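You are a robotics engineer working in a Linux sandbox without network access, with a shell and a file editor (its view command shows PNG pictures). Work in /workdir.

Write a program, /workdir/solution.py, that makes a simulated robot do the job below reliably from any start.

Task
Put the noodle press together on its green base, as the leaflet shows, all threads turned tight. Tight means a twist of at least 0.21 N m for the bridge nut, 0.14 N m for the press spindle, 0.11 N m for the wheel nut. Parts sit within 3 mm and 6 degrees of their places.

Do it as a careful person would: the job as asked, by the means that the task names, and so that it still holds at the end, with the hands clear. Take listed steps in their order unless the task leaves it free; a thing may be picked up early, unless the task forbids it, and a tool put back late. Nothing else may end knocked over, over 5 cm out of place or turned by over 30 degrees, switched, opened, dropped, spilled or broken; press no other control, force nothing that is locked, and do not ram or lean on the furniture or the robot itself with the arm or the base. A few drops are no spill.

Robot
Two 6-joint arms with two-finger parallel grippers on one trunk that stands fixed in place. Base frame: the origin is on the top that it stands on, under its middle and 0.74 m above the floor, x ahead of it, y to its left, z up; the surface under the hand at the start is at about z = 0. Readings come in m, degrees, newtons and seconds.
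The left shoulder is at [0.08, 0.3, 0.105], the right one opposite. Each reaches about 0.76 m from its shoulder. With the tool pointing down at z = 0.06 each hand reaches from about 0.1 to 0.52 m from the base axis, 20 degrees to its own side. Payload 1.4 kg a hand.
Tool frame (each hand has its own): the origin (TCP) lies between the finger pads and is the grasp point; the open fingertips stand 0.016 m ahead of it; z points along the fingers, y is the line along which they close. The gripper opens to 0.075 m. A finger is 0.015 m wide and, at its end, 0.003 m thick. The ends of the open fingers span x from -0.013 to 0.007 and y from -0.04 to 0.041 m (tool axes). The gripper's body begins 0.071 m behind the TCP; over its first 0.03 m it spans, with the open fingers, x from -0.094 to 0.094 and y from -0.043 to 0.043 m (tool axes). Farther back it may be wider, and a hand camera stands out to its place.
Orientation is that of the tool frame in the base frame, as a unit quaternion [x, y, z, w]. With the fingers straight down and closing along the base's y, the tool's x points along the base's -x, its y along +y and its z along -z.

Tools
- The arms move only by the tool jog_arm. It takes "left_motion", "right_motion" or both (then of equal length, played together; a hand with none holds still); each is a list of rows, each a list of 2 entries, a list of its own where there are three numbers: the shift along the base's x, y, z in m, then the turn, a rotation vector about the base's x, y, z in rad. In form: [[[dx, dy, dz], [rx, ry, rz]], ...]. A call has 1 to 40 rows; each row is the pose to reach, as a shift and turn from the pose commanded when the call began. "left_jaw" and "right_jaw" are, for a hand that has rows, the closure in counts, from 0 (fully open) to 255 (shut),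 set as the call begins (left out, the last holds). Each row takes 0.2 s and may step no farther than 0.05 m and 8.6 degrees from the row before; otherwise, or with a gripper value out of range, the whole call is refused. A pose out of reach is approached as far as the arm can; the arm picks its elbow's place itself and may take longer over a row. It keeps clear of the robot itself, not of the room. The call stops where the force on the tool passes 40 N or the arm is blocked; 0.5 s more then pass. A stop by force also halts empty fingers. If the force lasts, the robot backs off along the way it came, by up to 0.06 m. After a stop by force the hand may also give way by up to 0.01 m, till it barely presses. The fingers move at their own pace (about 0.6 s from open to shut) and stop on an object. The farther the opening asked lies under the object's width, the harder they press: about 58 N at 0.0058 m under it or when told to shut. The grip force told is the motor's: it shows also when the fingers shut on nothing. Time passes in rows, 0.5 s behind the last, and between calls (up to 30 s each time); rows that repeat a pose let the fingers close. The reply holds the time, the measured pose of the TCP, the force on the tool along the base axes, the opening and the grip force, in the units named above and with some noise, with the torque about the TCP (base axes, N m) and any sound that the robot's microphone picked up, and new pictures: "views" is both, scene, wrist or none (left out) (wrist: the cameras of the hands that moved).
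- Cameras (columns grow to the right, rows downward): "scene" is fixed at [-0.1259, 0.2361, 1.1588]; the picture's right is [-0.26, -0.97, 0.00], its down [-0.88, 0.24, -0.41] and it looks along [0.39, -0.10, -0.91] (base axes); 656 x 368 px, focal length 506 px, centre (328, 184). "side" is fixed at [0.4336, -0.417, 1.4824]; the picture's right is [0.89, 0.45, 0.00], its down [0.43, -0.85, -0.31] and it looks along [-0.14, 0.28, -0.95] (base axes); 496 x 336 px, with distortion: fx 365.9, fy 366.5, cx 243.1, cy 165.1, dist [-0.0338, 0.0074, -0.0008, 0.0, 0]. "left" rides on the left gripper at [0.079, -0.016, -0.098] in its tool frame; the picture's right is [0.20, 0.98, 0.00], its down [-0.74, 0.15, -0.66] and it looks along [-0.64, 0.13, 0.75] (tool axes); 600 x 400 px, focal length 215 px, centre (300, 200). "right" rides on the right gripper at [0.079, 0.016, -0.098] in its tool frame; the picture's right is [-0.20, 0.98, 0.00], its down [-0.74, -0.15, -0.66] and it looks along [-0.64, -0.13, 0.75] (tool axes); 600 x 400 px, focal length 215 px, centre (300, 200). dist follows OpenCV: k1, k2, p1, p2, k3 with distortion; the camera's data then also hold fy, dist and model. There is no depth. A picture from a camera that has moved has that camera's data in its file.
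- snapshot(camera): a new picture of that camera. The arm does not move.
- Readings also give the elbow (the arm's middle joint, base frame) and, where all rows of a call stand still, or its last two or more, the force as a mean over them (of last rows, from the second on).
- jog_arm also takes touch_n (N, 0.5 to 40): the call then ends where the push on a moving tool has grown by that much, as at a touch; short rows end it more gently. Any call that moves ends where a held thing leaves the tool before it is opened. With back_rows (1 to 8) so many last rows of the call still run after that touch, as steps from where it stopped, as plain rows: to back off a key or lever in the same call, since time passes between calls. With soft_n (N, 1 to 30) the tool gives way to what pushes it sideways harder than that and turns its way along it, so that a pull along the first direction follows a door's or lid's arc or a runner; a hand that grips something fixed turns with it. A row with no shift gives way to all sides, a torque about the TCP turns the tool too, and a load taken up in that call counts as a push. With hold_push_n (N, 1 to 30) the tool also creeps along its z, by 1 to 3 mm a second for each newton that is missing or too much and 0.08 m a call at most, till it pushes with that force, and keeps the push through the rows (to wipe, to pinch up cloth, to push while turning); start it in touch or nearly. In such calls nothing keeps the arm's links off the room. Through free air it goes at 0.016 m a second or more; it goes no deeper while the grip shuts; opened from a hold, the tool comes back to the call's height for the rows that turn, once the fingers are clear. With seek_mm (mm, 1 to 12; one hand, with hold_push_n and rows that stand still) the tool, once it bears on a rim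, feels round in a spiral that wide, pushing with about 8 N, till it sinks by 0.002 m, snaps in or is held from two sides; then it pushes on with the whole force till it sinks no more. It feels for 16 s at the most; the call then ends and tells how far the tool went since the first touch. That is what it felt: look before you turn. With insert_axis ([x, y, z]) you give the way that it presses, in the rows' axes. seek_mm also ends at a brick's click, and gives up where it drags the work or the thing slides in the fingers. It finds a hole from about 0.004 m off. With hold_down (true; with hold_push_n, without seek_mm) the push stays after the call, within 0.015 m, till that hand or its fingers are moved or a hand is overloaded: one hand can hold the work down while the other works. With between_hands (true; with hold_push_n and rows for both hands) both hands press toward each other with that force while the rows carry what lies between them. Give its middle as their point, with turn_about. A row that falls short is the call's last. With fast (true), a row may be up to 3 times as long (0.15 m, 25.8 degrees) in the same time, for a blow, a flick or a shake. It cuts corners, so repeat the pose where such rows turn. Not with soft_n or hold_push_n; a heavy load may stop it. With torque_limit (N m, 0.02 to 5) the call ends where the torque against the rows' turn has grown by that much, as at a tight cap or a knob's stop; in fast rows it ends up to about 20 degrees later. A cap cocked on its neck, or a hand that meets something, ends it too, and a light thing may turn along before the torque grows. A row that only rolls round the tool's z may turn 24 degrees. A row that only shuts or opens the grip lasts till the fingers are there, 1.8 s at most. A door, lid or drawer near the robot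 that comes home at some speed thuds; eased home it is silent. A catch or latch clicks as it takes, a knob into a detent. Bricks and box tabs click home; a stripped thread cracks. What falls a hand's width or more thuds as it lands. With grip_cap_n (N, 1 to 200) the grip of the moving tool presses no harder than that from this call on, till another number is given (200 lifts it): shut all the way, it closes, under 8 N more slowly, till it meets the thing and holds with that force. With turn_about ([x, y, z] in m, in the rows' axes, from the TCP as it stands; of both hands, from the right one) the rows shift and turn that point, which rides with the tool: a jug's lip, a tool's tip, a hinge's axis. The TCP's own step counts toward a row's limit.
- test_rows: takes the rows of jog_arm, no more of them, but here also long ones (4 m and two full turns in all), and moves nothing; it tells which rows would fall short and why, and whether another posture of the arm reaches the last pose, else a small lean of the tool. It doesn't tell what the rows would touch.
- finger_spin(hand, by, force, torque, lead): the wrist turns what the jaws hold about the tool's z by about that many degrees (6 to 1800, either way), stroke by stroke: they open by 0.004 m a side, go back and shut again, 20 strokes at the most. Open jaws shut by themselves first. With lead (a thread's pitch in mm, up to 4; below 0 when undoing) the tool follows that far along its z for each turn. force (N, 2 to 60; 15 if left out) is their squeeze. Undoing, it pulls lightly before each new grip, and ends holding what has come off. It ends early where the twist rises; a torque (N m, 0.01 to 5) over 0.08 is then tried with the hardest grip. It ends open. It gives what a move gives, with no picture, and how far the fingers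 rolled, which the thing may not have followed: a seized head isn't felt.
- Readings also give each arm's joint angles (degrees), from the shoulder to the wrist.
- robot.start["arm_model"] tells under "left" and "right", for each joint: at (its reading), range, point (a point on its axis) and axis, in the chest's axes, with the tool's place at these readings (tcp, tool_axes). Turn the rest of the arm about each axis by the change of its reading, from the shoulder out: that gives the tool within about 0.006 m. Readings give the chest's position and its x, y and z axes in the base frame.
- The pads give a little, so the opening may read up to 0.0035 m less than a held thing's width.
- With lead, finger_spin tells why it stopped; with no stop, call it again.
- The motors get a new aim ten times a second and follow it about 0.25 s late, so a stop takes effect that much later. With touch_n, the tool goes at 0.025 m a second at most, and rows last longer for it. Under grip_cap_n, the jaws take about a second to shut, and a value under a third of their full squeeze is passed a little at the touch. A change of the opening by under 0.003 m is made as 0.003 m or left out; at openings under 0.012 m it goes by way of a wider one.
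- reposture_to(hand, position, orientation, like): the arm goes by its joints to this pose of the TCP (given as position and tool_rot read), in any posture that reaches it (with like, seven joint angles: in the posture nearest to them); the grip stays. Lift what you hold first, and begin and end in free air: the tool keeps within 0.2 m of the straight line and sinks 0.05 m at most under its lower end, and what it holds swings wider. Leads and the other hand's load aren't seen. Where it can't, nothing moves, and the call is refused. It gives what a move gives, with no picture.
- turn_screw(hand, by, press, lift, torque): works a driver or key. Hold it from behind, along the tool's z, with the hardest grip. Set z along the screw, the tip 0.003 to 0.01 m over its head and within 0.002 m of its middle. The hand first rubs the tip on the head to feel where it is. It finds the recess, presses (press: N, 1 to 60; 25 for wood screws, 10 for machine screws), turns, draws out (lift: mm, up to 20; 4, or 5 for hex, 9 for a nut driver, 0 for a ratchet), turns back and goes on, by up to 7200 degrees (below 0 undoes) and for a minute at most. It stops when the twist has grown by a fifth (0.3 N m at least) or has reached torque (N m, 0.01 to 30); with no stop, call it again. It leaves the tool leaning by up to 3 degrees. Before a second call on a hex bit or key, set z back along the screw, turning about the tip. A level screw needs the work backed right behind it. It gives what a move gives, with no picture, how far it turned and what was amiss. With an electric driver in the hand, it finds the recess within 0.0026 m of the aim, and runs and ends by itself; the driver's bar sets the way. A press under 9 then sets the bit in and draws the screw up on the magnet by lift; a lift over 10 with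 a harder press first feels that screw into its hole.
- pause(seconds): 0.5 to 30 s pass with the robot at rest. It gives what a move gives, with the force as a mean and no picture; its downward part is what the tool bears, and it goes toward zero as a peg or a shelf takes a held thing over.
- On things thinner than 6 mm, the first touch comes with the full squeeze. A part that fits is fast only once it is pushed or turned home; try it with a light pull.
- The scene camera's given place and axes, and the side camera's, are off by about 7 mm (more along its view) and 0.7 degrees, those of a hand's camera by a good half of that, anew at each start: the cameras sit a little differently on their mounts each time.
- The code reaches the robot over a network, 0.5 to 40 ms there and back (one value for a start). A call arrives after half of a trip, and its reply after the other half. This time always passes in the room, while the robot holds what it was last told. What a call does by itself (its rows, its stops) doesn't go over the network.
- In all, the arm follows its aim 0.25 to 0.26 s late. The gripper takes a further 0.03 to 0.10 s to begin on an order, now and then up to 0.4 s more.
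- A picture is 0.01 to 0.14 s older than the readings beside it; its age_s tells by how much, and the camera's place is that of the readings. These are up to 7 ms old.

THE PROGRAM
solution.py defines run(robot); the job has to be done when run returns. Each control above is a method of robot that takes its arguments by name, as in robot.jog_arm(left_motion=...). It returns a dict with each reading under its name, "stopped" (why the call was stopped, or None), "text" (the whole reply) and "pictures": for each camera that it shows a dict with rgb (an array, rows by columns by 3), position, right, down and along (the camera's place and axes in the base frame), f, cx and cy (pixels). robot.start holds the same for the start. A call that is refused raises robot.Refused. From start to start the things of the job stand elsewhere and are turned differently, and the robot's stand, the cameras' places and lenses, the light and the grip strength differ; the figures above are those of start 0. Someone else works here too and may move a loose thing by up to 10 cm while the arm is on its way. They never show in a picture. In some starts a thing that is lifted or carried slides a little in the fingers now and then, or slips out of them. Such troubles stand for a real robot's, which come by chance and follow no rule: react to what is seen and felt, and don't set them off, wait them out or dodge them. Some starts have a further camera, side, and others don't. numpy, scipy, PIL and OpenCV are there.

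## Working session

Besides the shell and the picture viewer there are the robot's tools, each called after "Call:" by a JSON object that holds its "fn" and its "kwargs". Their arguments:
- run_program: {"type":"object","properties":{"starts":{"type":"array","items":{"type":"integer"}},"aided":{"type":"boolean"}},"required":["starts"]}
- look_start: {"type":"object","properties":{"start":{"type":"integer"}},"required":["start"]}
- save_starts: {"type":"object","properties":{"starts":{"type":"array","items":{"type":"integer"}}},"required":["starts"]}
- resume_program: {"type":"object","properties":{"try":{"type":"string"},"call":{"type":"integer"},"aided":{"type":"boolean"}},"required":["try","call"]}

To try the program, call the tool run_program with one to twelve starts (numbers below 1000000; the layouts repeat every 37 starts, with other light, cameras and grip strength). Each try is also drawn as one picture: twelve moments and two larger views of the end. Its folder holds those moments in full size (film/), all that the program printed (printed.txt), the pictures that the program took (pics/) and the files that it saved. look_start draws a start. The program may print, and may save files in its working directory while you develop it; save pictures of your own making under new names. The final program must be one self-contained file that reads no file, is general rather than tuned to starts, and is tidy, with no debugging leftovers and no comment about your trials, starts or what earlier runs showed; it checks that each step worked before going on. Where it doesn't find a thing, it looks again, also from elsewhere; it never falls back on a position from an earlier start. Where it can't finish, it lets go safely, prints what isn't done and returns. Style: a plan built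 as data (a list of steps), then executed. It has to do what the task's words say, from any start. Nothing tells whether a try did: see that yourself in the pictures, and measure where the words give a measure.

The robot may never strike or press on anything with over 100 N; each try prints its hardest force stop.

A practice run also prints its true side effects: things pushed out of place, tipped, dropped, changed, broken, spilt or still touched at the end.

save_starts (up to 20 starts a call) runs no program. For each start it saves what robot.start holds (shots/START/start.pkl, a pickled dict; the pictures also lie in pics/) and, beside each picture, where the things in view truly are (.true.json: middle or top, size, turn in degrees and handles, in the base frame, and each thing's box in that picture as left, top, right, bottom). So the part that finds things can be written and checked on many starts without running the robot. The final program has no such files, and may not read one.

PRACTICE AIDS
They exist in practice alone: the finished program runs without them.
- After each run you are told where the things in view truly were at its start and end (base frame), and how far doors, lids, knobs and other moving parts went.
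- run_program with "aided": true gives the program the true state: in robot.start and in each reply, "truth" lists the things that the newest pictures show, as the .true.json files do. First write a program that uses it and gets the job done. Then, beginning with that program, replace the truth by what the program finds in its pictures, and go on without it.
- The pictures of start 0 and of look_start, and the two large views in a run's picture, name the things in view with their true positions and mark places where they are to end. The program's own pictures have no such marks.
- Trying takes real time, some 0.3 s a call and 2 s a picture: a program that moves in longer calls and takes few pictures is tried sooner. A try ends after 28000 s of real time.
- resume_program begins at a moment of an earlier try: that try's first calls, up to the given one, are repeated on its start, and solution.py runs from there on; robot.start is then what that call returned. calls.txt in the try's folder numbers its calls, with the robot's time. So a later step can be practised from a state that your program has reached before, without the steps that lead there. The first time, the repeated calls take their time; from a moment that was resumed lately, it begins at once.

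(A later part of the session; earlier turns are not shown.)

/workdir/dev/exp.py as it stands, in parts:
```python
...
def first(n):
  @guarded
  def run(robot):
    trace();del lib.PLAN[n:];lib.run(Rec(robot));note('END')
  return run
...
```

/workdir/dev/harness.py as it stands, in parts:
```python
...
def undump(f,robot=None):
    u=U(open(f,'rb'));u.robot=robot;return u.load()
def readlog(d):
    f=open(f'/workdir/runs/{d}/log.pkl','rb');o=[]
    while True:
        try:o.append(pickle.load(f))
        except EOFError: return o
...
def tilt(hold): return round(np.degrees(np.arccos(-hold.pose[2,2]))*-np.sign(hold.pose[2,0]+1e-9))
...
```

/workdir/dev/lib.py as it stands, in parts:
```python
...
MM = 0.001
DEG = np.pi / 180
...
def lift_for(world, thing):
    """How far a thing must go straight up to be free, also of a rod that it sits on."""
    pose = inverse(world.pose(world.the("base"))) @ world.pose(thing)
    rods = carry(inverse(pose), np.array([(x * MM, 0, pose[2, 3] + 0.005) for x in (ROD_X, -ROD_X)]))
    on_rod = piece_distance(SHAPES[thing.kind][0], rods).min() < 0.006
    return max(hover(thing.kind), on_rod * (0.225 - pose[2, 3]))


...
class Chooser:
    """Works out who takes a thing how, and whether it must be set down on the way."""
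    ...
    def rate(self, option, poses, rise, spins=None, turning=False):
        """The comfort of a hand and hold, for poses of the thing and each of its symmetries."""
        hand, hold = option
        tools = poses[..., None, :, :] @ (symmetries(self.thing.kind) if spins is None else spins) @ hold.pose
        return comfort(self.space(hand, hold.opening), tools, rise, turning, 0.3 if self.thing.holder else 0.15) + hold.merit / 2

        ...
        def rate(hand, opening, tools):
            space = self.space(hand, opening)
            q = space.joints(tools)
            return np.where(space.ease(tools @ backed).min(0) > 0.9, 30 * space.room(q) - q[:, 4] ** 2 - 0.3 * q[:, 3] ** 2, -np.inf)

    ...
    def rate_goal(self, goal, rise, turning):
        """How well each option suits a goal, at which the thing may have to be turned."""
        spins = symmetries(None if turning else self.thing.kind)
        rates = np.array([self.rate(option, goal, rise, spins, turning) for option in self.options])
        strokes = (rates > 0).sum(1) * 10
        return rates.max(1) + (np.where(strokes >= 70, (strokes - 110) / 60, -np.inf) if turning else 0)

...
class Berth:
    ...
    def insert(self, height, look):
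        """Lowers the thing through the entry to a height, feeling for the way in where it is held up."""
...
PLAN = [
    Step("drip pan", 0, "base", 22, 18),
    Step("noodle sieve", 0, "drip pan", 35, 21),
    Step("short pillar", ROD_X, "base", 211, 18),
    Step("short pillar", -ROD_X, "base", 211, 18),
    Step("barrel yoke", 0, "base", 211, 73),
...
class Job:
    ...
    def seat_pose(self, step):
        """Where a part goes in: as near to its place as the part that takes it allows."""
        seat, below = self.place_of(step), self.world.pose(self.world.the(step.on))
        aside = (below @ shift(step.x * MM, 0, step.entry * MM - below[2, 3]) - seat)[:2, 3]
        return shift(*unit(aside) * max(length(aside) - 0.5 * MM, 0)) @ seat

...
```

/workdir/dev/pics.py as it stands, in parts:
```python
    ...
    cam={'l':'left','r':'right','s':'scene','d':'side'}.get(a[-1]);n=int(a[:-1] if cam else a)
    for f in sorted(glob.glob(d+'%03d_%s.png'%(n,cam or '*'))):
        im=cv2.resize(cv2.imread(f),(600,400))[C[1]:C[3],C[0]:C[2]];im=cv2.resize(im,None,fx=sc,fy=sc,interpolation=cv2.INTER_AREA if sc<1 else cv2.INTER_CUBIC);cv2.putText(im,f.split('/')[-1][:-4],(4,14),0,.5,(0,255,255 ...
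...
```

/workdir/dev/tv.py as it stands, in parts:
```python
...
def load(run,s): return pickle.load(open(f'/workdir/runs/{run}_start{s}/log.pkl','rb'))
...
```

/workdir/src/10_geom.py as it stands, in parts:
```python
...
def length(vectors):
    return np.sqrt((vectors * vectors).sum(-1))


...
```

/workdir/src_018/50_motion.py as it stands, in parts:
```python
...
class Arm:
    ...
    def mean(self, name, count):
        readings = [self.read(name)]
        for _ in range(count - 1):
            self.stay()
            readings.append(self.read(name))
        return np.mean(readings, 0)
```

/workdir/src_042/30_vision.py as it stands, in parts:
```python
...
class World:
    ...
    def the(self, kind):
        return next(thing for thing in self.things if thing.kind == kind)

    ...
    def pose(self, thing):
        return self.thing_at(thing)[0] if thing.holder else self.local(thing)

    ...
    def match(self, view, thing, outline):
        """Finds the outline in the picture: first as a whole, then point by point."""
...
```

```bash
cd /workdir; ls runs/042_start120 runs/042_start120/pics | head -30; ls runs/042_start120/pics | wc -l; head -c 900 runs/042_start120/calls.txt; cat dev/calls.py; cat dev/lk.py
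```

```text
runs/042_start120:
calls.txt
film
film.png
pics
printed.txt
solution.py

runs/042_start120/pics:
000_left.json
000_left.png
000_right.json
000_right.png
000_scene.json
000_scene.png
000_side.json
000_side.png
007_right.json
007_right.png
009_right.json
009_right.png
012_right.json
012_right.png
014_right.json
014_right.png
019_right.json
019_right.png
022_right.json
022_right.png
027_left.json
668
1 3.0 s jog_arm
2 5.9 s jog_arm
3 8.4 s jog_arm
4 11.3 s jog_arm
5 12.0 s jog_arm
6 14.3 s jog_arm
7 15.0 s jog_arm
8 17.8 s jog_arm
9 18.5 s jog_arm
10 20.8 s jog_arm
11 21.5 s jog_arm
12 25.9 s jog_arm
13 27.2 s jog_arm
14 30.4 s jog_arm
15 31.1 s jog_arm
16 34.5 s jog_arm
17 35.2 s jog_arm
18 39.5 s jog_arm
19 40.6 s jog_arm
20 43.4 s jog_arm
21 44.1 s jog_arm
22 46.4 s jog_arm
23 47.2 s jog_arm
24 49.9 s jog_arm
25 50.6 s jog_arm
26 52.8 s jog_arm
27 53.5 s jog_arm
28 58.0 s jog_arm
29 59.3 s jog_arm
30 62.5 s jog_arm
31 63.2 s jog_arm
32 66.6 s jog_arm
33 67.3 s jog_arm
34 71.7 s jog_arm
35 72.8 s jog_arm
36 72.8 s snapshot
37 72.8 s snapshot
38 99.7 s jog_arm
39 105.9 s jog_arm
40 106.6 s jog_arm
41 108.3 s jog_arm
42 109.0 s jog_arm
43 110.4 s jog_arm
44 111.2 s jog_arm
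45 112.1 s jog_arm
46 113.8 s jog_arm
47 114.5 s jog_arm
48 123.7 s jog_arm
49 127.4 s jog_arm
50 128.1 s jog_ar# calls.py run.start a b
import sys; sys.path.insert(0,'/workdir/dev')
from harness import *
L=readlog(sys.argv[1].replace('.','_start'));t=0
for n,name,k,r in L:
    if 'time' not in r: continue
    if int(sys.argv[2])<=n<=int(sys.argv[3]) and (len(sys.argv)<5 or n%int(sys.argv[4])==int(sys.argv[2])%int(sys.argv[4])):
        h='left' if 'left_motion' in k else 'right';m=np.array(k.get(h+'_motion',[[[0]*3]*2]))
        print(n,h[0],len(m),round(r['time']-t,1),six(m[-1].ravel())[[0,1,2,5]],mm(r[h+'_position']),'F',r[h+'_force'],'Tz',r[h+'_torque'][2],mm(r[h+'_gripper_width']),r[h+'_finger_force'],*[f'{a[-5:]}={v if not isinstance(v,float) else round(v,2)}' for a,v in k.items() if 'motion' not in a],'' if r.get('views') or 'views' in k else extra(r)[:80])
    t=r['time']
# lk.py scale cols run:n ...   replays looks and draws them; crop option via env C=x0,y0,x1,y1
import sys; sys.path.insert(0,'/workdir/dev')
from harness import *
from tv import draw,grid
def replay(d,n):
    j,V=loadviews(f'/workdir/runs/{d}/look{int(n.rstrip("+")):04d}.pkl');w=j.world;v=V[n.count('+')]
    j.study(V);return w,v,[w.match(v,t,o) for t,o in w.outlines(v,w.things).items()]
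def items(args):
    for a in args:
        if ':' in a: d,a=a.split(':');d=d.replace('.','_start')
        yield d,a
if __name__=='__main__':
    ims=[];sc=float(sys.argv[1]);C=[int(float(x)*sc) for x in os.environ.get('C','0,0,600,400').split(',')]
    for d,n in items(sys.argv[3:]):
        w,v,ms=replay(d,n)
        if os.environ.get('RAW'): w.things=[];ms=[]
        im=np.ascontiguousarray(draw(w,v,ms,sc,False)[C[1]:C[3],C[0]:C[2]]);cv2.putText(im,d[9:]+':'+n,(4,14),0,.5,(0,255,255));ims.append(im)
    cv2.imwrite('/workdir/v/a.png',grid(ims,int(sys.argv[2])))
```

View /workdir/runs/042_start120/film.png

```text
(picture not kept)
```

```bash
cd /workdir; cp solution.py final_042.py; cat > solution.py <<'E'
import sys; sys.path.insert(0,'/workdir/dev')
from exp import *
run = first(4)
E
ls runs/042_start120/pics | grep png | tr '\n' ' ' | sed 's/.png//g;s/_left/l/g;s/_right/r/g' | cut -c1-900
```

```text
000l 000r 000_scene 000_side 007r 009r 012r 014r 019r 022r 027l 030l 032l 035l 040l 043l 047_scene 048_side 053r 055r 061r 065l 065r 068l 068r 079l 079r 081l 081r 082l 082r 094l 094r 1002l 1002r 1004l 1004r 1007l 1007r 1018l 1018r 102l 104l 111l 116l 116r 118l 118r 122l 122r 132l 132r 139r 141r 146r 150l 150r 152l 152r 159l 159r 174l 174r 193l 193r 210l 210r 224l 224r 228l 228r 234l 236l 242l 246l 246r 248l 248r 254l 254r 266l 266r 278l 278r 288l 288r 292l 292r 297l 297r 304l 305_scene 306_side 310l 312l 316l 319l 319r 321l 321r 334l 334r 335l 335r 339l 339r 345l 347l 351l 354l 354r 356l 356r 365l 365r 370r 372r 380r 383l 383r 385l 385r 395l 395r 400r 402r 406r 410l 410r 412l 412r 415l 415r 421l 421r 430l 430r 436l 436r 440r 442r 446r 449l 449r 451l 451r 455l 455r 461l 461r 471l 471r 476r 478r 486r 490l 490r 492l 492r 499l 499r 510l 510r 515l 515r 520l 522l 526l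 529l 529r 531l 531r 535l 
```

Call:
{"fn": "run_program", "kwargs": {"starts": [120], "aided": true}}

```text
start 120: the program ran to its end; ended at 330 s after 184 calls; force stops 0; side effects: none; picture: runs/043_start120/film.png
truly, at the start (base frame, m): drip pan middle [0.205, 0.116, 0.009], turned 153.0 degrees; noodle sieve middle [0.222, 0.314, 0.013], turned -69.0 degrees; barrel yoke middle [0.374, 0.292, 0.008], turned 94.0 degrees; noodle die middle [0.607, -0.348, 0.007], turned -127.0 degrees; dough barrel middle [0.238, -0.413, 0.03], turned 127.0 degrees; wooden plunger middle [0.345, -0.157, 0.04], turned 156.0 degrees; thrust pad middle [0.194, -0.184, 0.009], turned 30.0 degrees; press bridge middle [0.498, 0.379, 0.012], turned -97.0 degrees; short pillar middle [0.484, 0.016, 0.028], turned 180.0 degrees; tall pillar middle [0.466, -0.182, 0.05], turned -88.0 degrees; short pillar middle [0.167, -0.046, 0.028], turned -61.0 degrees; tall pillar middle [0.516, -0.207, 0.05], turned -84.0 degrees; hand wheel middle [0.337, 0.51, 0.006], turned -111.0 degrees; bridge nut middle [0.577, -0.177, 0.01], turned 55.0 degrees; bridge nut middle [0.242, -0.2, 0.01], turned 152.0 degrees; press spindle middle [0.318, -0.254, 0.013], turned 151.0 degrees
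truly, at the end (base frame, m): drip pan middle [0.359, 0.0, 0.027], turned 131.0 degrees; noodle sieve middle [0.358, 0.0, 0.034], turned -76.0 degrees; barrel yoke middle [0.374, 0.292, 0.008], turned 94.0 degrees; noodle die middle [0.607, -0.348, 0.007], turned -127.0 degrees; dough barrel middle [0.238, -0.413, 0.03], turned 127.0 degrees; wooden plunger middle [0.345, -0.157, 0.04], turned 156.0 degrees; thrust pad middle [0.194, -0.184, 0.009], turned 30.0 degrees; press bridge middle [0.498, 0.379, 0.012], turned -97.0 degrees; short pillar middle [0.361, 0.082, 0.046], turned -139.0 degrees; tall pillar middle [0.466, -0.182, 0.05], turned -88.0 degrees; short pillar middle [0.361, -0.083, 0.046], turned -43.0 degrees; tall pillar middle [0.516, -0.207, 0.05], turned -84.0 degrees; hand wheel middle [0.337, 0.51, 0.006], turned -111.0 degrees; bridge nut middle [0.577, -0.177, 0.01], turned 55.0 degrees; bridge nut middle [0.242, -0.2, 0.01], turned 152.0 degrees; press spindle middle [0.318, -0.254, 0.013], turned 151.0 degrees
```

```bash
cd /workdir; cut -c1-200 runs/043_start120/notes.txt | head -130
```

```text
lost []
37 STATE survey t=72
STEP 0 drip pan
37 choose right 15 
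40 look r sup 0.94 base 0.83 [ 0.1 -0.5 -0.   0.  -0.  -0.2] 
42 look r sup 0.93 base 0.71 [-0.2  0.1 -0.   0.   0.   0.3] 
46 look r sup 0.91 base 0.79 [-1.8  0.2 -1.  -2.4 -0.1 -0.3] 
46 STATE picked 1.8 t=109
49 look lr sup 0.77 base 0.77 [-0.3  0.2 -0.1 -0.3  0.2  0.1] 
51 look lr sup 0.82 base 0.74 [ 0.2 -0.1  0.3  1.   0.   0.5] 
56 inserted [-0.1 -0.3  0.6] 0 [0.9, 1.5, 5.1] 0.01 1.8 58.1
57 look lr sup 0.88 base 0.72 [0.  0.2 0.1 0.1 0.  0.6] 
62 centred [ 0.1 -0.7  1. ] [0.  0.1 1.4] [ 1.   1.  -0.2]
66 look lr sup 0.85 base 0.72 [ 0.7 -0.5 -0.   0.3 -0.  -1.4] 
PLACED drip pan [ 0.9 -0.5 -0. ] [([0.361, -0.001, 0.027], 0, [0.018, 0.035], 131.0)]
67 STATE done 0 t=139
STEP 1 noodle sieve
69 choose left 15 
72 look l sup 0.83 base 0.71 [ 0.7  0.2  0.  -0.   0.  -0.1] 
74 look l sup 0.78 base 0.68 [ 0.2  0.2  0.  -0.   0.  -0.1] 
78 look l sup 0.98 base 0.73 [-2.  -0.4 -0.1  2.6 -0.9  0.4] 
78 STATE picked 2.0 t=158
81 look lr sup 0.84 base 0.83 [-0.4  0.3  0.6 -0.7  0.2 -0.2] 
83 look lr sup 0.91 base 0.84 [-0.   0.2 -0.  -0.3 -0.1 -0. ] 
91 inserted [-0.6  0.8  0.2] 0 [-1.8, 1.8, -0.4] 0.02 2.0 57.8
92 look lr sup 0.94 base 0.82 [ 0.1 -0.1 -0.5  0.2  0.1 -0.2] 
96 centred [-1.1 -0.2  0.9] [-0.2 -0.1  1.3] [-1.1  0.6 -0.4]
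100 look lr sup 0.92 base 0.82 [-0.8  0.1  0.2 -0.3 -0.1 -0.5] 
PLACED noodle sieve [-1.1  0.   0.2] [([0.358, 0.0, 0.034], 0, [0.021, 0.047], -76.0)]
101 STATE done 1 t=188
STEP 2 short pillar
101 choose left 61 
105 look l sup 0.89 base 0.82 [ 0.2  0.2 -0.1 -0.   0.  -0. ] 
107 look l sup 1.00 base 0.72 [ 0.4 -0.2 -0.2 -0.  -0.   0. ] 
111 look l sup 1.00 base 0.75 [-0.5 -0.1  0.8  0.1 -0.3 -0.4] 
111 STATE picked 22.2 t=208
114 look lr sup 0.83 base 0.87 [ 0.4 -0.  -0.3 -0.1  0.9 -0.2] 
116 look lr sup 0.80 base 0.85 [-0.1 -0.  -0.  -0.1  0.1 -0.1] 
124 look lr sup 0.75 base 0.81 [ 0.3 -0.1 -0.5 -0.3  1.2 -0.4] 
124 FEEL [191.7] [  0.5  -0.4 191.7] 1 [-3.7, 3.1, 6.1] 0.0 22.0 58.0
129 !! the left tool went since the first touch: [0.0, 0.0, -0.0114]
133 FELT [116.5] [  0.5  -0.7 116.5] 0 [2.2, -0.6, -2.7] -0.01 22.0 58.1
139 inserted [ 3.2 -1.2 -0.3] 0 [0.9, 0.0, 3.7] 0.05 22.0 57.5
140 look lr sup 0.86 base 0.68 [ 0.9  0.3 -2.  -0.5  1.1 -0. ] 
144 look lr sup 0.97 base 0.72 [-0.1  0.1  0.2 -0.2  0.3 -0. ] 
PLACED short pillar [ 0.5 -0.3  0.2] [([0.361, 0.082, 0.046], 0, [0.018, 0.073], -139.0)]
145 STATE done 2 t=268
STEP 3 short pillar
147 choose left 61 
150 look l sup 0.92 base 0.68 [-0.4  1.  -0.1  0.  -0.  -0. ] 
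152 look l sup 1.00 base 0.57 [ 0.2 -0.6 -0.2  0.   0.  -0. ] 
156 look l sup 0.96 base 0.68 [-0.4  0.1  0.3  0.1 -0.9  0. ] 
156 STATE picked 22.6 t=285
159 look lr sup 0.99 base 0.83 [-0.  -0.1 -0.1  0.1  0.8 -0.3] 
161 look lr sup 0.99 base 0.78 [ 0.3 -0.  -0.2  0.   0.3 -0.1] 
176 inserted [ 1.9 -2.3  1. ] 0 [3.4, -6.8, -1.3] 0.02 22.4 58.4
177 look lr sup 0.83 base 0.74 [ 0.8  0.1 -1.9  0.1  1.4  0.2] 
181 look lr sup 0.87 base 0.72 [-0.4  0.6 -0.   0.1  0.2 -0. ] 
PLACED short pillar [ 0.5 -0.3 -0.1] [([0.361, 0.082, 0.046], 0, [0.018, 0.073], -139.0), ([0.361, -0.083, 0.046], 0, [0.018, 0.073], -43.0)]
182 STATE done 3 t=322
END
```

```bash
cd /workdir; cat > dev/pp.py <<'E'
# pp.py run.start scale cols 150l 150r ...
import sys,cv2,numpy as np,os
d='/workdir/runs/'+sys.argv[1].replace('.','_start')+'/pics/';sc=float(sys.argv[2]);c=int(sys.argv[3]);I=[]
C=[int(x) for x in os.environ.get('C','0,0,600,400').split(',')]
for a in sys.argv[4:]:
    im=cv2.imread(d+'%03d_%s.png'%(int(a[:-1]),{'l':'left','r':'right','s':'scene','d':'side'}[a[-1]]));im=cv2.resize(im,(600,400))[C[1]:C[3],C[0]:C[2]]
    im=cv2.resize(im,None,fx=sc,fy=sc,interpolation=cv2.INTER_AREA if sc<1 else cv2.INTER_CUBIC);cv2.putText(im,a,(4,14),0,.5,(0,255,255));I.append(im)
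while len(I)%c: I.append(I[0]*0)
cv2.imwrite('/workdir/v/a.png',np.vstack([np.hstack(I[i:i+c]) for i in range(0,len(I),c)]))
E
C=100,0,500,300 python dev/pp.py 042.120 0.9 4 141r 146r 150l 150r 152l 152r 159l 159r 174l 174r 193l 193r 210l 210r 224l 224r; sed -n '100,200p' runs/042_start120/calls.txt | awk '{printf "%s:%s ",$1,$2}'
```

```text
100:194.5 101:195.5 102:196.2 103:196.9 104:197.6 105:198.4 106:199.1 107:200.0 108:201.6 109:202.3 110:203.9 111:212.6 112:213.5 113:214.5 114:220.3 115:221.0 116:222.7 117:223.4 118:224.8 119:225.8 120:227.6 121:228.3 122:234.7 123:238.1 124:238.8 125:240.4 126:241.1 127:242.1 128:242.8 129:244.2 130:245.5 131:246.8 132:247.5 133:248.3 134:249.8 135:251.2 136:251.9 137:259.6 138:261.4 139:263.1 140:264.8 141:266.5 142:268.3 143:270.3 144:272.3 145:274.3 146:275.1 147:276.7 148:278.0 149:278.7 150:279.4 151:296.8 152:297.5 153:298.2 154:299.0 155:299.7 156:301.7 157:303.5 158:304.8 159:306.5 160:307.9 161:309.4 162:310.9 163:311.6 164:312.7 165:313.4 166:314.2 167:315.0 168:325.3 169:326.0 170:327.9 171:329.1 172:330.3 173:331.8 174:333.3 175:334.7 176:336.3 177:337.7 178:338.4 179:340.4 180:341.8 181:343.1 182:344.4 183:345.8 184:347.1 185:348.6 186:349.9 187:351.3 188:353.0 189:353.9 190:355.4 191:356.2 192:359.1 193:362.0 194:366.0 195:366.8 196:373.2 197:374.5 198:375.4 199:379.8 200:380.5 
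```

View /workdir/v/a.png

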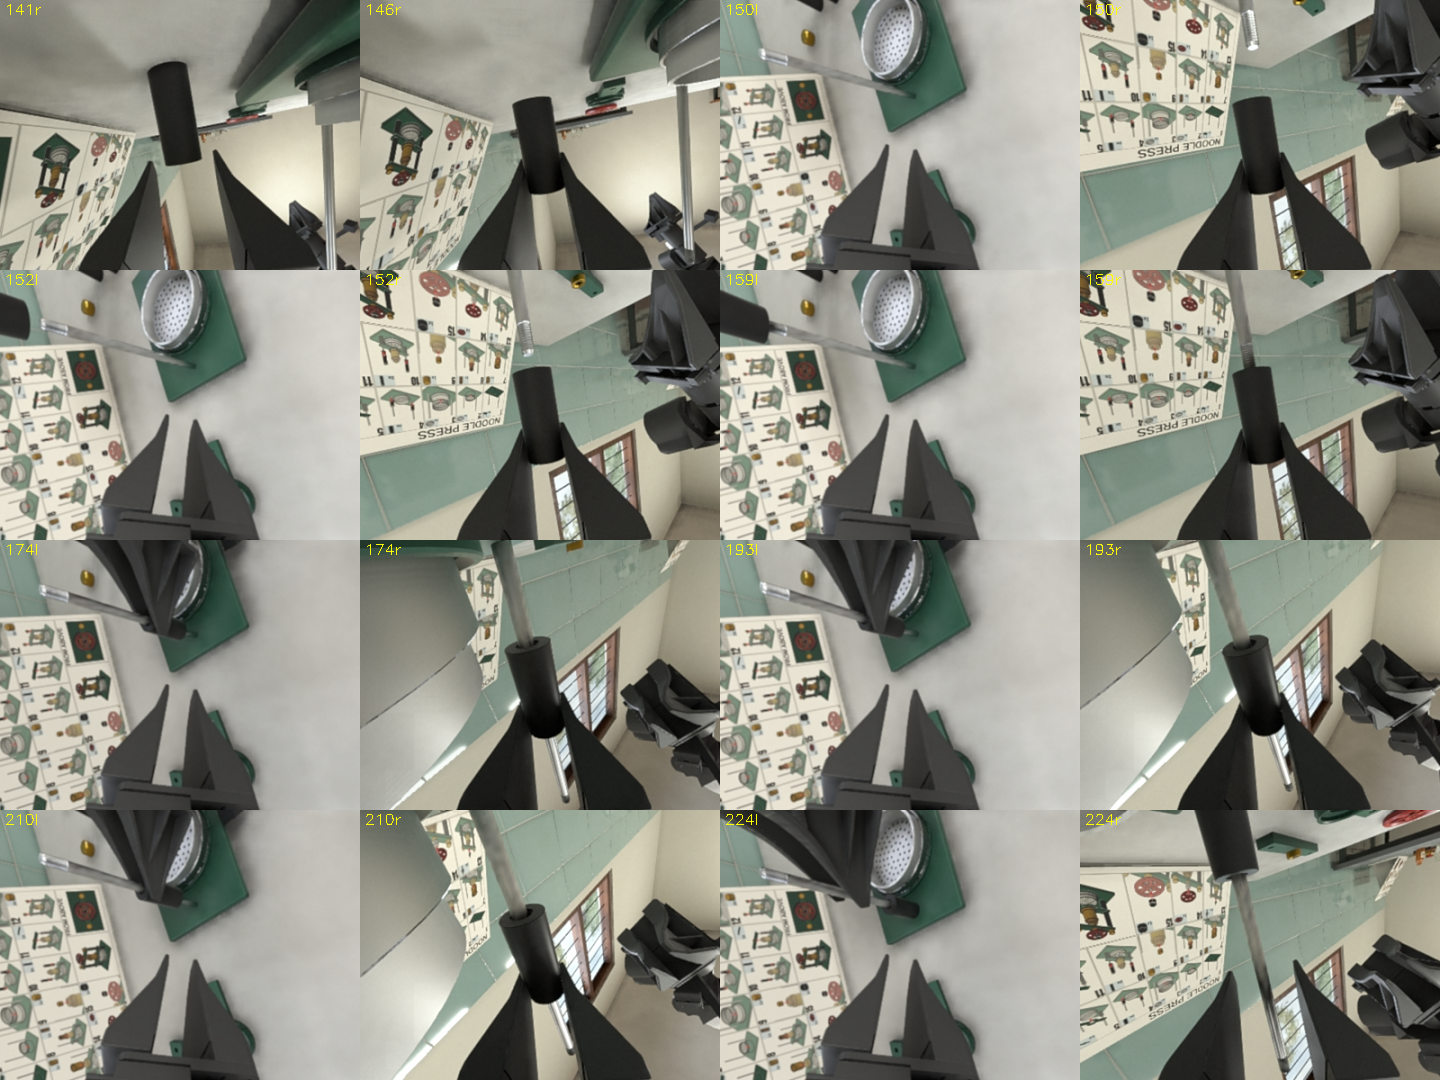

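```bash
cd /workdir; python dev/pp.py 042.120 0.6 4 132l 174l 174r 224l 228l 228r 234l 236l 242l 246l 246r 254r 266l 266r 278l 278r 288l 288r 292l 292r; sed -n '/^FINGER = /,/^def hand_balls/p' src/20_shapes.py
```

```text
FINGER = np.array([(8.3, 23.3, -70), (8.3, 23.3, -53), (8, 1.6, 13.5), (7, 0, 13.5), (-6, -1, 10), (-70, 0, -66),
                   (8.3, 0, -70), (-70, 23, -70)])
GRIPPER_BLOCKS = [(1, FINGER), (-1, FINGER * [1, -1, 1]),
                  (1, np.array([(x, y, z) for x in (-25, 8.3) for y in (-35.5, 23) for z in (-72, -65)])),
                  (0, np.array([(x, y, z) for x in (-80, 0.8) for y in (-42, 42) for z in (-105, -71.5)]))]


def on_gripper(hand, points, slide, opening):
    """Points of the tables above in the tool's frame."""
    return (np.asarray(points) * MM + [0, slide * opening / 2, 0]) * [1, SIDE[hand], 1]


def gripper_contour(hand, opening):
    """Points on the gripper's outline and the outline's direction there."""
    points, tangents = [], []
    for slide, lines in GRIPPER_OUTLINE.items():
        for line in lines:
            corners = on_gripper(hand, line, slide, opening)
            for a, b in zip(corners, corners[1:]):
                for share in np.linspace(0.15, 0.85, int(np.clip(length(b - a) / 0.003, 4, 12))):
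                    points.append(a + share * (b - a))
                    tangents.append(unit(b - a) * SIDE[hand])
    return np.array(points), np.array(tangents)


def upright_edges(piece, eye):
    """Where a piece's sides turn away from the eye: a point inside the bevel, and the normal."""
    if piece.half:
        for corner in np.array([(1, 1, 0), (1, -1, 0), (-1, 1, 0), (-1, -1, 0)]):
            core = corner * (np.r_[piece.half, 0] - piece.bevel)
            if np.prod(((eye - core) * corner)[:2]) < 0:
                yield core, unit(corner * np.abs(eye - core)[[1, 0, 2]])
    elif length(eye) > 1.1 * piece.radius:
        for sign in (1, -1):
            normal = turn(2, sign * np.arccos(piece.radius / length(eye)))[:3, :3] @ unit(eye)
            yield normal * (piece.radius - piece.bevel), normal


def piece_contour(piece, eye, spacing):
    """Points on a piece's outline as seen from the eye, and the surface normals there."""
    bevel, centre = piece.bevel, np.array([piece.x, 0, 0])
    if piece.half:
        rim, outward = [], []
        for axis in (0, 1):
            along = piece.half[1 - axis] - 2 * bevel
            for sign in (1, -1):
                side = np.zeros((int(np.clip(2 * along / spacing, 3, 30)), 3))
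                outward.append(side + sign * np.eye(3)[axis])
                side[:, axis] = sign * (piece.half[axis] - bevel)
                side[:, 1 - axis] = np.linspace(-along, along, len(side) + 2)[1:-1]
                rim.append(side)
        rim, outward = np.vstack(rim), np.vstack(outward)
    else:
        angles = np.linspace(0, 2 * np.pi, int(np.clip(2 * np.pi * piece.radius / spacing, 12, 64)), endpoint=False)
        outward = np.c_[np.cos(angles), np.sin(angles), 0 * angles]
        rim = centre + outward * (piece.radius - bevel)
        if piece.colour in ("rim", "hole"):
            return centre + outward * (piece.radius + (piece.bore or piece.radius)) / 2 + piece.high * UP, outward
    points, normals = [], []
    for height, face in ((piece.high - bevel, UP), (piece.low + bevel, -UP)):
        core = rim + height * UP
        sideways, upward = ((eye - core) * outward).sum(1), (eye - core) @ face
        on = sideways * upward < 0
        points.append(core[on])
        normals.append(unit(np.abs(upward[on, None]) * outward[on] + np.abs(sideways[on, None]) * face))
    count = int(np.clip((piece.high - piece.low) * length(unit(eye - centre)[:2]) / spacing, 1, 30))
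    heights = np.linspace(piece.low + bevel, piece.high - bevel, 2 * count + 1)[1::2]
    for core, normal in upright_edges(piece, (eye - centre) * [1, 1, 0]):
        points.append(centre + core + heights[:, None] * UP)
        normals.append(np.tile(normal, (count, 1)))
    normals = np.vstack(normals)
    return np.vstack(points) + bevel * normals, normals


def piece_entry(piece, eye, points):
    """Where rays from the eye (0) through the points (1) enter the piece; inf where they miss."""
    rays = points - eye
    rays = np.where(np.abs(rays) < 1e-9, 1e-9, rays)
    bounds = [(2, piece.low, piece.high)]
    if piece.half:
        bounds += [(0, piece.x - piece.half[0], piece.x + piece.half[0]), (1, -piece.half[1], piece.half[1])]
        enter, leave = np.zeros(len(rays)), np.full(len(rays), np.inf)
    else:
        start = eye[:2] - [piece.x, 0]
        a, b = (rays[:, :2] ** 2).sum(1), rays[:, :2] @ start
        root = np.sqrt(np.maximum(b * b - a * (start @ start - piece.radius**2), 0))
        enter, leave = np.maximum((-b - root) / a, 0), (-b + root) / a
    for axis, low, high in bounds:
        first, second = (low - eye[axis]) / rays[:, axis], (high - eye[axis]) / rays[:, axis]
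        enter = np.maximum(enter, np.minimum(first, second))
        leave = np.minimum(leave, np.maximum(first, second))
    return np.where(enter < leave, enter, np.inf)


def piece_distance(piece, points):
    """Signed distance of points from a piece."""
    if piece.half:
        gaps = [np.abs(points[..., 0] - piece.x) - piece.half[0], np.abs(points[..., 1]) - piece.half[1]]
    else:
        out = np.hypot(points[..., 0] - piece.x, points[..., 1])
        gaps = [np.maximum(out - piece.radius, piece.bore - out) if piece.bore else out - piece.radius]
    gaps = np.stack(gaps + [np.maximum(points[..., 2] - piece.high, piece.low - points[..., 2])])
    return np.sqrt((np.maximum(gaps, 0) ** 2).sum(0)) + np.minimum(gaps.max(0), 0)


def height_of(kind):
    return max(piece.high for piece in SHAPES[kind])


@lru_cache(None)
def bounding_ball(kind):
    top = height_of(kind)
    wide = max(abs(piece.x) + (np.hypot(*piece.half) if piece.half else piece.radius) for piece in SHAPES[kind])
    return UP * top / 2, np.hypot(wide, top / 2)


def middle_of(kind, pose):
    return carry(pose, bounding_ball(kind)[0][None])[..., 0, :]


def ball_row(start, end, radius, count):
    return np.c_[np.linspace(start, end, count), np.linspace(*np.broadcast_to(radius, 2), count)] * MM


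# The robot as balls (x, y, z, radius), by link.
LINK_BALLS = {
    1: ball_row((0, 0, 40), (0, 0, 264), (42, 52), 6),
    2: np.vstack([ball_row((20, 0, 50), (245, 0, 60), (42, 40), 7)]),
    3: np.vstack([ball_row((35, 0, 35), (74, 0, 70), 38, 3), ball_row((74, 0, 35), (74, 0, 0), 36, 2)]),
}
PALM_BALLS = np.vstack([ball_row((-44, 0, -135), (-44, 0, -108), 36, 2), ball_row((-85, -32, -62), (-85, 32, -62), 10, 4)]
                       + [ball_row((x, -30, -84), (x, 30, -84), 15, 4) for x in (-80, -57, -33, -10)])
CAMERA_BALLS = np.vstack([ball_row((-10, -6, -125), (70, -16, -108), 8, 8), [[0.084, -0.017, -0.104, 0.017]]])
FINGER_BALLS = np.vstack([ball_row((4, 2, 11), (4, 3, -16), (4, 4.5), 5), ball_row((-5, 2, 9), (-21, 3, -14), (4, 5), 5),
                          ball_row((1, 6, -27), (-3, 11, -60), (7, 13), 4),
                          ball_row((-28, 6, -26), (-56, 11, -62), (7, 12), 4),
                          ball_row((-9, 3, -13), (-28, 11, -60), (5, 13), 4)])
HAND_HULL = np.array([(-40, 0, -100, 75), (-15, 0, -35, 65), (70, 0, -105, 45)]) * MM
MAST_BALLS = np.vstack([ball_row((0, 0, 15), (0, 0, 70), (55, 45), 2), ball_row((0, 0, 120), (-40, 0, 600), (45, 110), 7)])


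def hand_balls(hand, opening):
```

View /workdir/v/a.png

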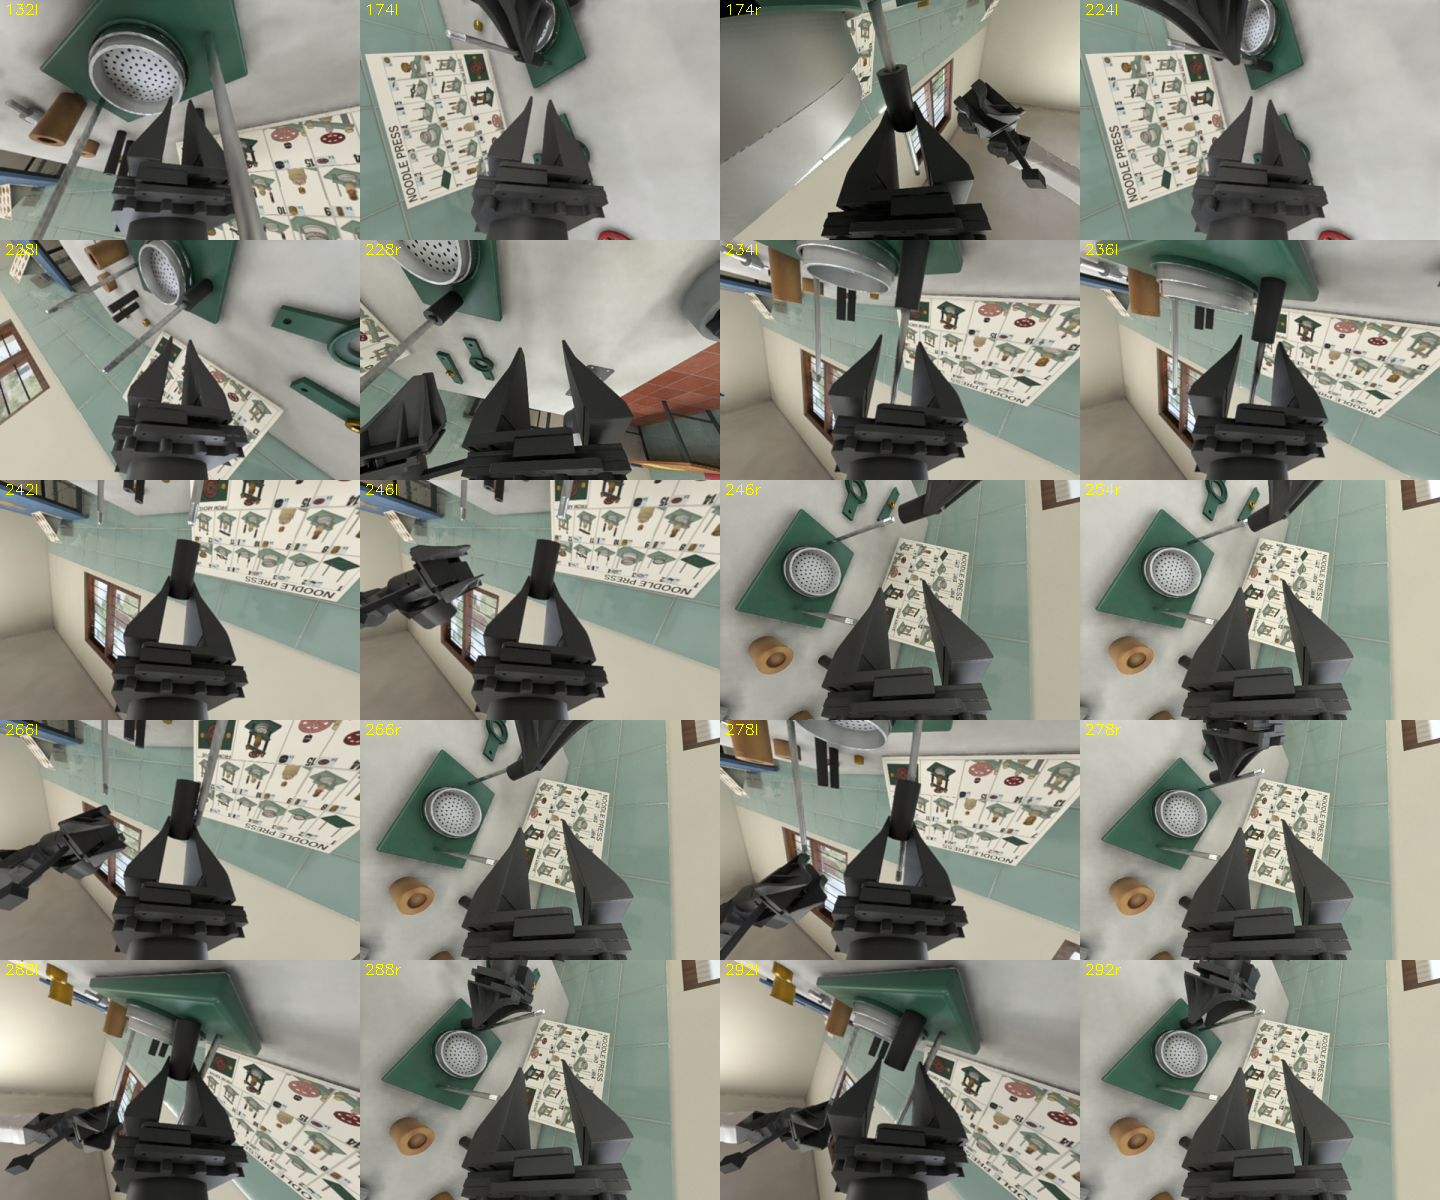

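```bash
cd /workdir/dev; export OMP_NUM_THREADS=1; cat > t52.py <<'E'
from harness import *
import json
j=undump('/workdir/runs/043_start120/state0101.pkl');w=j.world;step=PLAN[2]
t=min([t for t in w.things if t.kind==step.kind],key=lambda t:length(w.pose(t)[:2,3]-[.484,.016]))
print(j.seat_pose(step)[:3,3], w.pose(w.the('leaflet'))[:3,3])
c=Chooser(w,t);rise=(step.entry-step.seat)*MM+.025
take=np.array([c.rate(o,w.pose(t),lift_for(w,t)) for o in c.options]).max(1);put=c.rate_goal(j.seat_pose(step),rise,False)
for o,a,b in zip(c.options,take,put): print(o[0],tilt(o[1]),round(a,2),round(b,2))
for n in (152,159,174,193,210,224):
    d=json.load(open(f'/workdir/runs/042_start120/pics/{n}_right.json'));print(n,d if n==152 else (d['position'],d['along']))
print(w.pose(w.the('noodle sieve'))[:3,3])
E
python t52.py; cd ..; python - <<'E'
import glob,re,numpy as np
for tag in ('lr','l','r'):
    v=[]
    for f in glob.glob('/workdir/runs/03[3469]_start*/notes.txt'):
        for l in open(f):
            m=re.match(r'\d+ look (\w+) sup \S+ base (\S+)',l)
            if m and m[1]==tag: v.append(float(m[2]))
    v=np.array(v);print(tag,len(v),(v<0).mean().round(3),np.histogram(v[v>=0],np.arange(0,1.01,.1))[0])
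E
sed -n '/    def fit(/,/    def try_poses/p' src/30_vision.py
```

```text
[0.35919242 0.08169709 0.01754932] [0.58941482 0.11917076 0.00396543]
left 61 2.38 2.29
left 58 2.78 -inf
left 64 -inf 2.71
left 40 2.92 -inf
left 20 2.13 -inf
left 0 -inf -inf
left -20 2.4 -inf
right 61 2.37 2.29
right 58 2.72 -inf
right 64 -inf 2.71
right 40 2.93 -inf
right 20 -inf -inf
right 0 -inf -inf
right -20 -inf -inf
152 {'position': [0.2707, -0.0088, 0.2459], 'right': [-0.7056, 0.6904, 0.1594], 'down': [-0.0352, -0.2589, 0.9652], 'along': [0.7076, 0.6755, 0.207], 'f': 214.9, 'cx': 300.0, 'cy': 200.0, 'age_s': 0.051}
159 ([0.27, -0.0096, 0.2259], [0.6973, 0.6647, 0.2682])
174 ([0.2824, 0.0097, 0.0251], [0.5729, 0.5312, 0.6241])
193 ([0.2829, 0.0114, 0.0258], [0.5481, 0.506, 0.6659])
210 ([0.2842, 0.0133, 0.0259], [0.5493, 0.4799, 0.6842])
224 ([0.2788, -0.0002, 0.0902], [0.6517, 0.646, 0.3974])
[ 0.35799411 -0.00066213  0.02073613]
lr 3981 0.11 [   1    4    9   14   24   81  299 1048 1637  426]
l 1669 0.424 [  3   2   8  12  34 104 181 249 270  99]
r 1906 0.546 [  5   4  10  19  33  68 170 186 265 105]
    def fit(self, views, things=None, prior=None, rounds=3):
        """Improves the belief by the outlines in the views; returns the matches."""
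        prior = prior or self.prior()
        for left in range(rounds)[::-1]:
            matches = [self.match(view, thing, outline)
                       for view in views for thing, outline in self.outlines(view, things or self.present).items()]
            good = [match for match in matches if (np.sqrt(match.weights).mean() if left else self.support(match)) > 0.35]
            self.adjust(prior, good, 1.0 + 1.0 * left)
        return matches

    def try_poses(self, views, thing, poses, spread, to_beat):
```

```bash
cd /workdir/dev; export OMP_NUM_THREADS=1; grep -n "JOINT_STIFFNESS =" ../src/*; cat > t53.py <<'E'
from harness import *
import glob,re
R=[]
for f in sorted(glob.glob('/workdir/runs/%s_start*/notes.txt'%sys.argv[1])):
    d=f.split('/')[-2];L={x[0]:x for x in readlog(d)};kind=None;looks=[]
    for l in open(f):
        if l.startswith('STEP'): kind=l.split(None,2)[2].strip()
        if 'STATE picked' in l or 'TROUBLE' in l: looks=[]
        if ' look lr' in l: looks.append(int(l.split()[0]))
        if ' inserted' in l and len(looks)>1 and re.search(sys.argv[2],kind):
            b=int(l.split()[0]);a=looks[1];h='left' if 'left_motion' in L[a+1][2] else 'right'
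            r0=Rotation.from_quat(L[a+1][3][h+'_tool_rot'])
            S=[(int(L[n][3][h+'_position'][2]*1000),round((Rotation.from_quat(L[n][3][h+'_tool_rot'])*r0.inv()).magnitude()/DEG,1),L[n][3][h+'_force'][2],'S' if 'seek_mm' in L[n][2] else '') for n in range(a+1,b+1) if 'views' not in L[n][2]]
            R.append((max(s[1] for s in S),kind,d,a,S))
R.sort(key=lambda r:-r[0])
for k in set(r[1] for r in R): print(k,np.percentile([r[0] for r in R if r[1]==k],[10,50,75,90,97,100]).round(1))
for r in R[:int(sys.argv[3])]+R[len(R)//2:len(R)//2+2]: print(*r[:4],' '.join('%d/%.0f°/%.0f%s'%s for s in r[4]))
E
python t53.py '03[1346]' 'pillar' 8;  python t53.py '03[1346]' '.' 0 | cut -c1-100
```

```text
../src/10_geom.py:84:JOINT_STIFFNESS = np.array([80.0, 80, 80, 10, 10, 10])
tall pillar [0.3 0.7 1.2 1.9 2.9 3.7]
short pillar [ 0.7  1.4  2.3  4.1  5.  12.2]
12.2 short pillar 031_start108 132 265/0°/1 270/1°/0 269/1°/1 264/2°/2 264/3°/1 263/4°/3 263/5°/4 174/7°/2S 135/7°/1 98/8°/1 81/9°/0 75/10°/2 75/11°/1 75/12°/-0
5.4 short pillar 031_start43 185 275/0°/1 272/0°/1 267/1°/0 267/2°/3 267/3°/3 267/4°/4 171/4°/1S 133/4°/0 96/4°/1 87/5°/1 76/5°/3
5.1 short pillar 036_start106 153 279/0°/0 275/2°/2 275/3°/4 273/4°/5 272/4°/8 276/5°/2 276/0°/-1 278/0°/-0 199/1°/0S 199/1°/0 199/0°/-0 159/1°/-0 119/1°/2 88/1°/1 84/1°/6
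4.9 short pillar 033_start52 178 262/0°/0 263/0°/0 257/1°/2 257/2°/3 257/4°/5 257/5°/6 257/5°/0 259/0°/-3 181/0°/0S 181/0°/0 181/0°/-1 142/0°/1 102/0°/0 71/0°/-0 66/0°/-0
4.9 short pillar 034_start62 114 260/0°/1 260/0°/-1 257/1°/2 257/3°/3 256/4°/4 256/5°/6 257/5°/-3 262/1°/-1 260/0°/0 182/0°/-0S 181/0°/-1 142/0°/0 101/0°/0 70/1°/2 65/1°/2
4.6 short pillar 036_start51 119 280/0°/0 282/1°/1 277/2°/2 277/3°/3 277/4°/4 277/4°/5 278/5°/-0 283/1°/-2 280/1°/-2 202/1°/0S 202/1°/-0 202/1°/0 162/1°/1 122/1°/0 90/1°/0 86/1°/0
4.2 short pillar 033_start50 118 269/0°/1 269/0°/-0 270/0°/-1 266/1°/2 266/2°/3 266/3°/4 265/4°/6 266/4°/2 271/1°/-2 270/0°/-3 270/0°/0 191/0°/-1S 191/0°/0 151/0°/1 111/0°/0 78/0°/1 74/0°/2
4.2 short pillar 036_start110 165 249/0°/0 249/0°/0 243/1°/4 243/2°/5 241/4°/7 242/4°/-0 242/0°/-2 246/0°/-1 167/0°/0S 167/0°/0 127/0°/0 89/0°/1 56/0°/0 52/0°/2
1.0 short pillar 036_start103 172 271/0°/0 260/0°/1 221/0°/2 185/1°/-1 146/1°/0 105/1°/0 79/1°/0 74/1°/2
1.0 short pillar 036_start106 123 278/0°/0 277/0°/-0 264/0°/1 225/0°/-0 190/1°/0 151/1°/1 110/1°/0 87/1°/0 80/1°/3
thrust pad [0.4 0.7 1.1 1.9 2.4 3. ]
dough barrel [0.2 0.6 0.8 1.2 1.4 1.6]
wooden plunger [0.7 1.2 1.8 2.2 2.4 2.6]
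barrel yoke [0.5 0.9 1.1 1.4 1.5 2.6]
noodle sieve [0.4 0.8 1.1 2.  3.2 5.3]
noodle die [0.3 1.2 2.  2.5 3.3 8.4]
short pillar [ 0.7  1.4  2.3  4.1  5.  12.2]
press bridge [0.4 0.6 0.7 0.9 0.9 2.5]
wheel nut [ 0.4  1.2  2.5  3.3  3.9 11. ]
drip pan [0.2 0.7 1.2 1.7 2.5 3. ]
bridge nut [ 0.3  0.8  1.3  1.9  6.7 10.8]
hand wheel [0.3 0.6 1.1 1.7 3.2 3.7]
tall pillar [0.3 0.7 1.2 1.9 2.9 3.7]
press spindle [0.8 2.1 2.9 4.1 5.  7.4]
0.9 noodle sieve 034_start62 82 73/0°/-0 66/1°/0 70/1°/0 61/1°/0 54/1°/0
0.9 press bridge 034_start63 460 240/0°/-1 240/0°/-1 227/1°/-2 213/1°/-2 208/0°/-1
```

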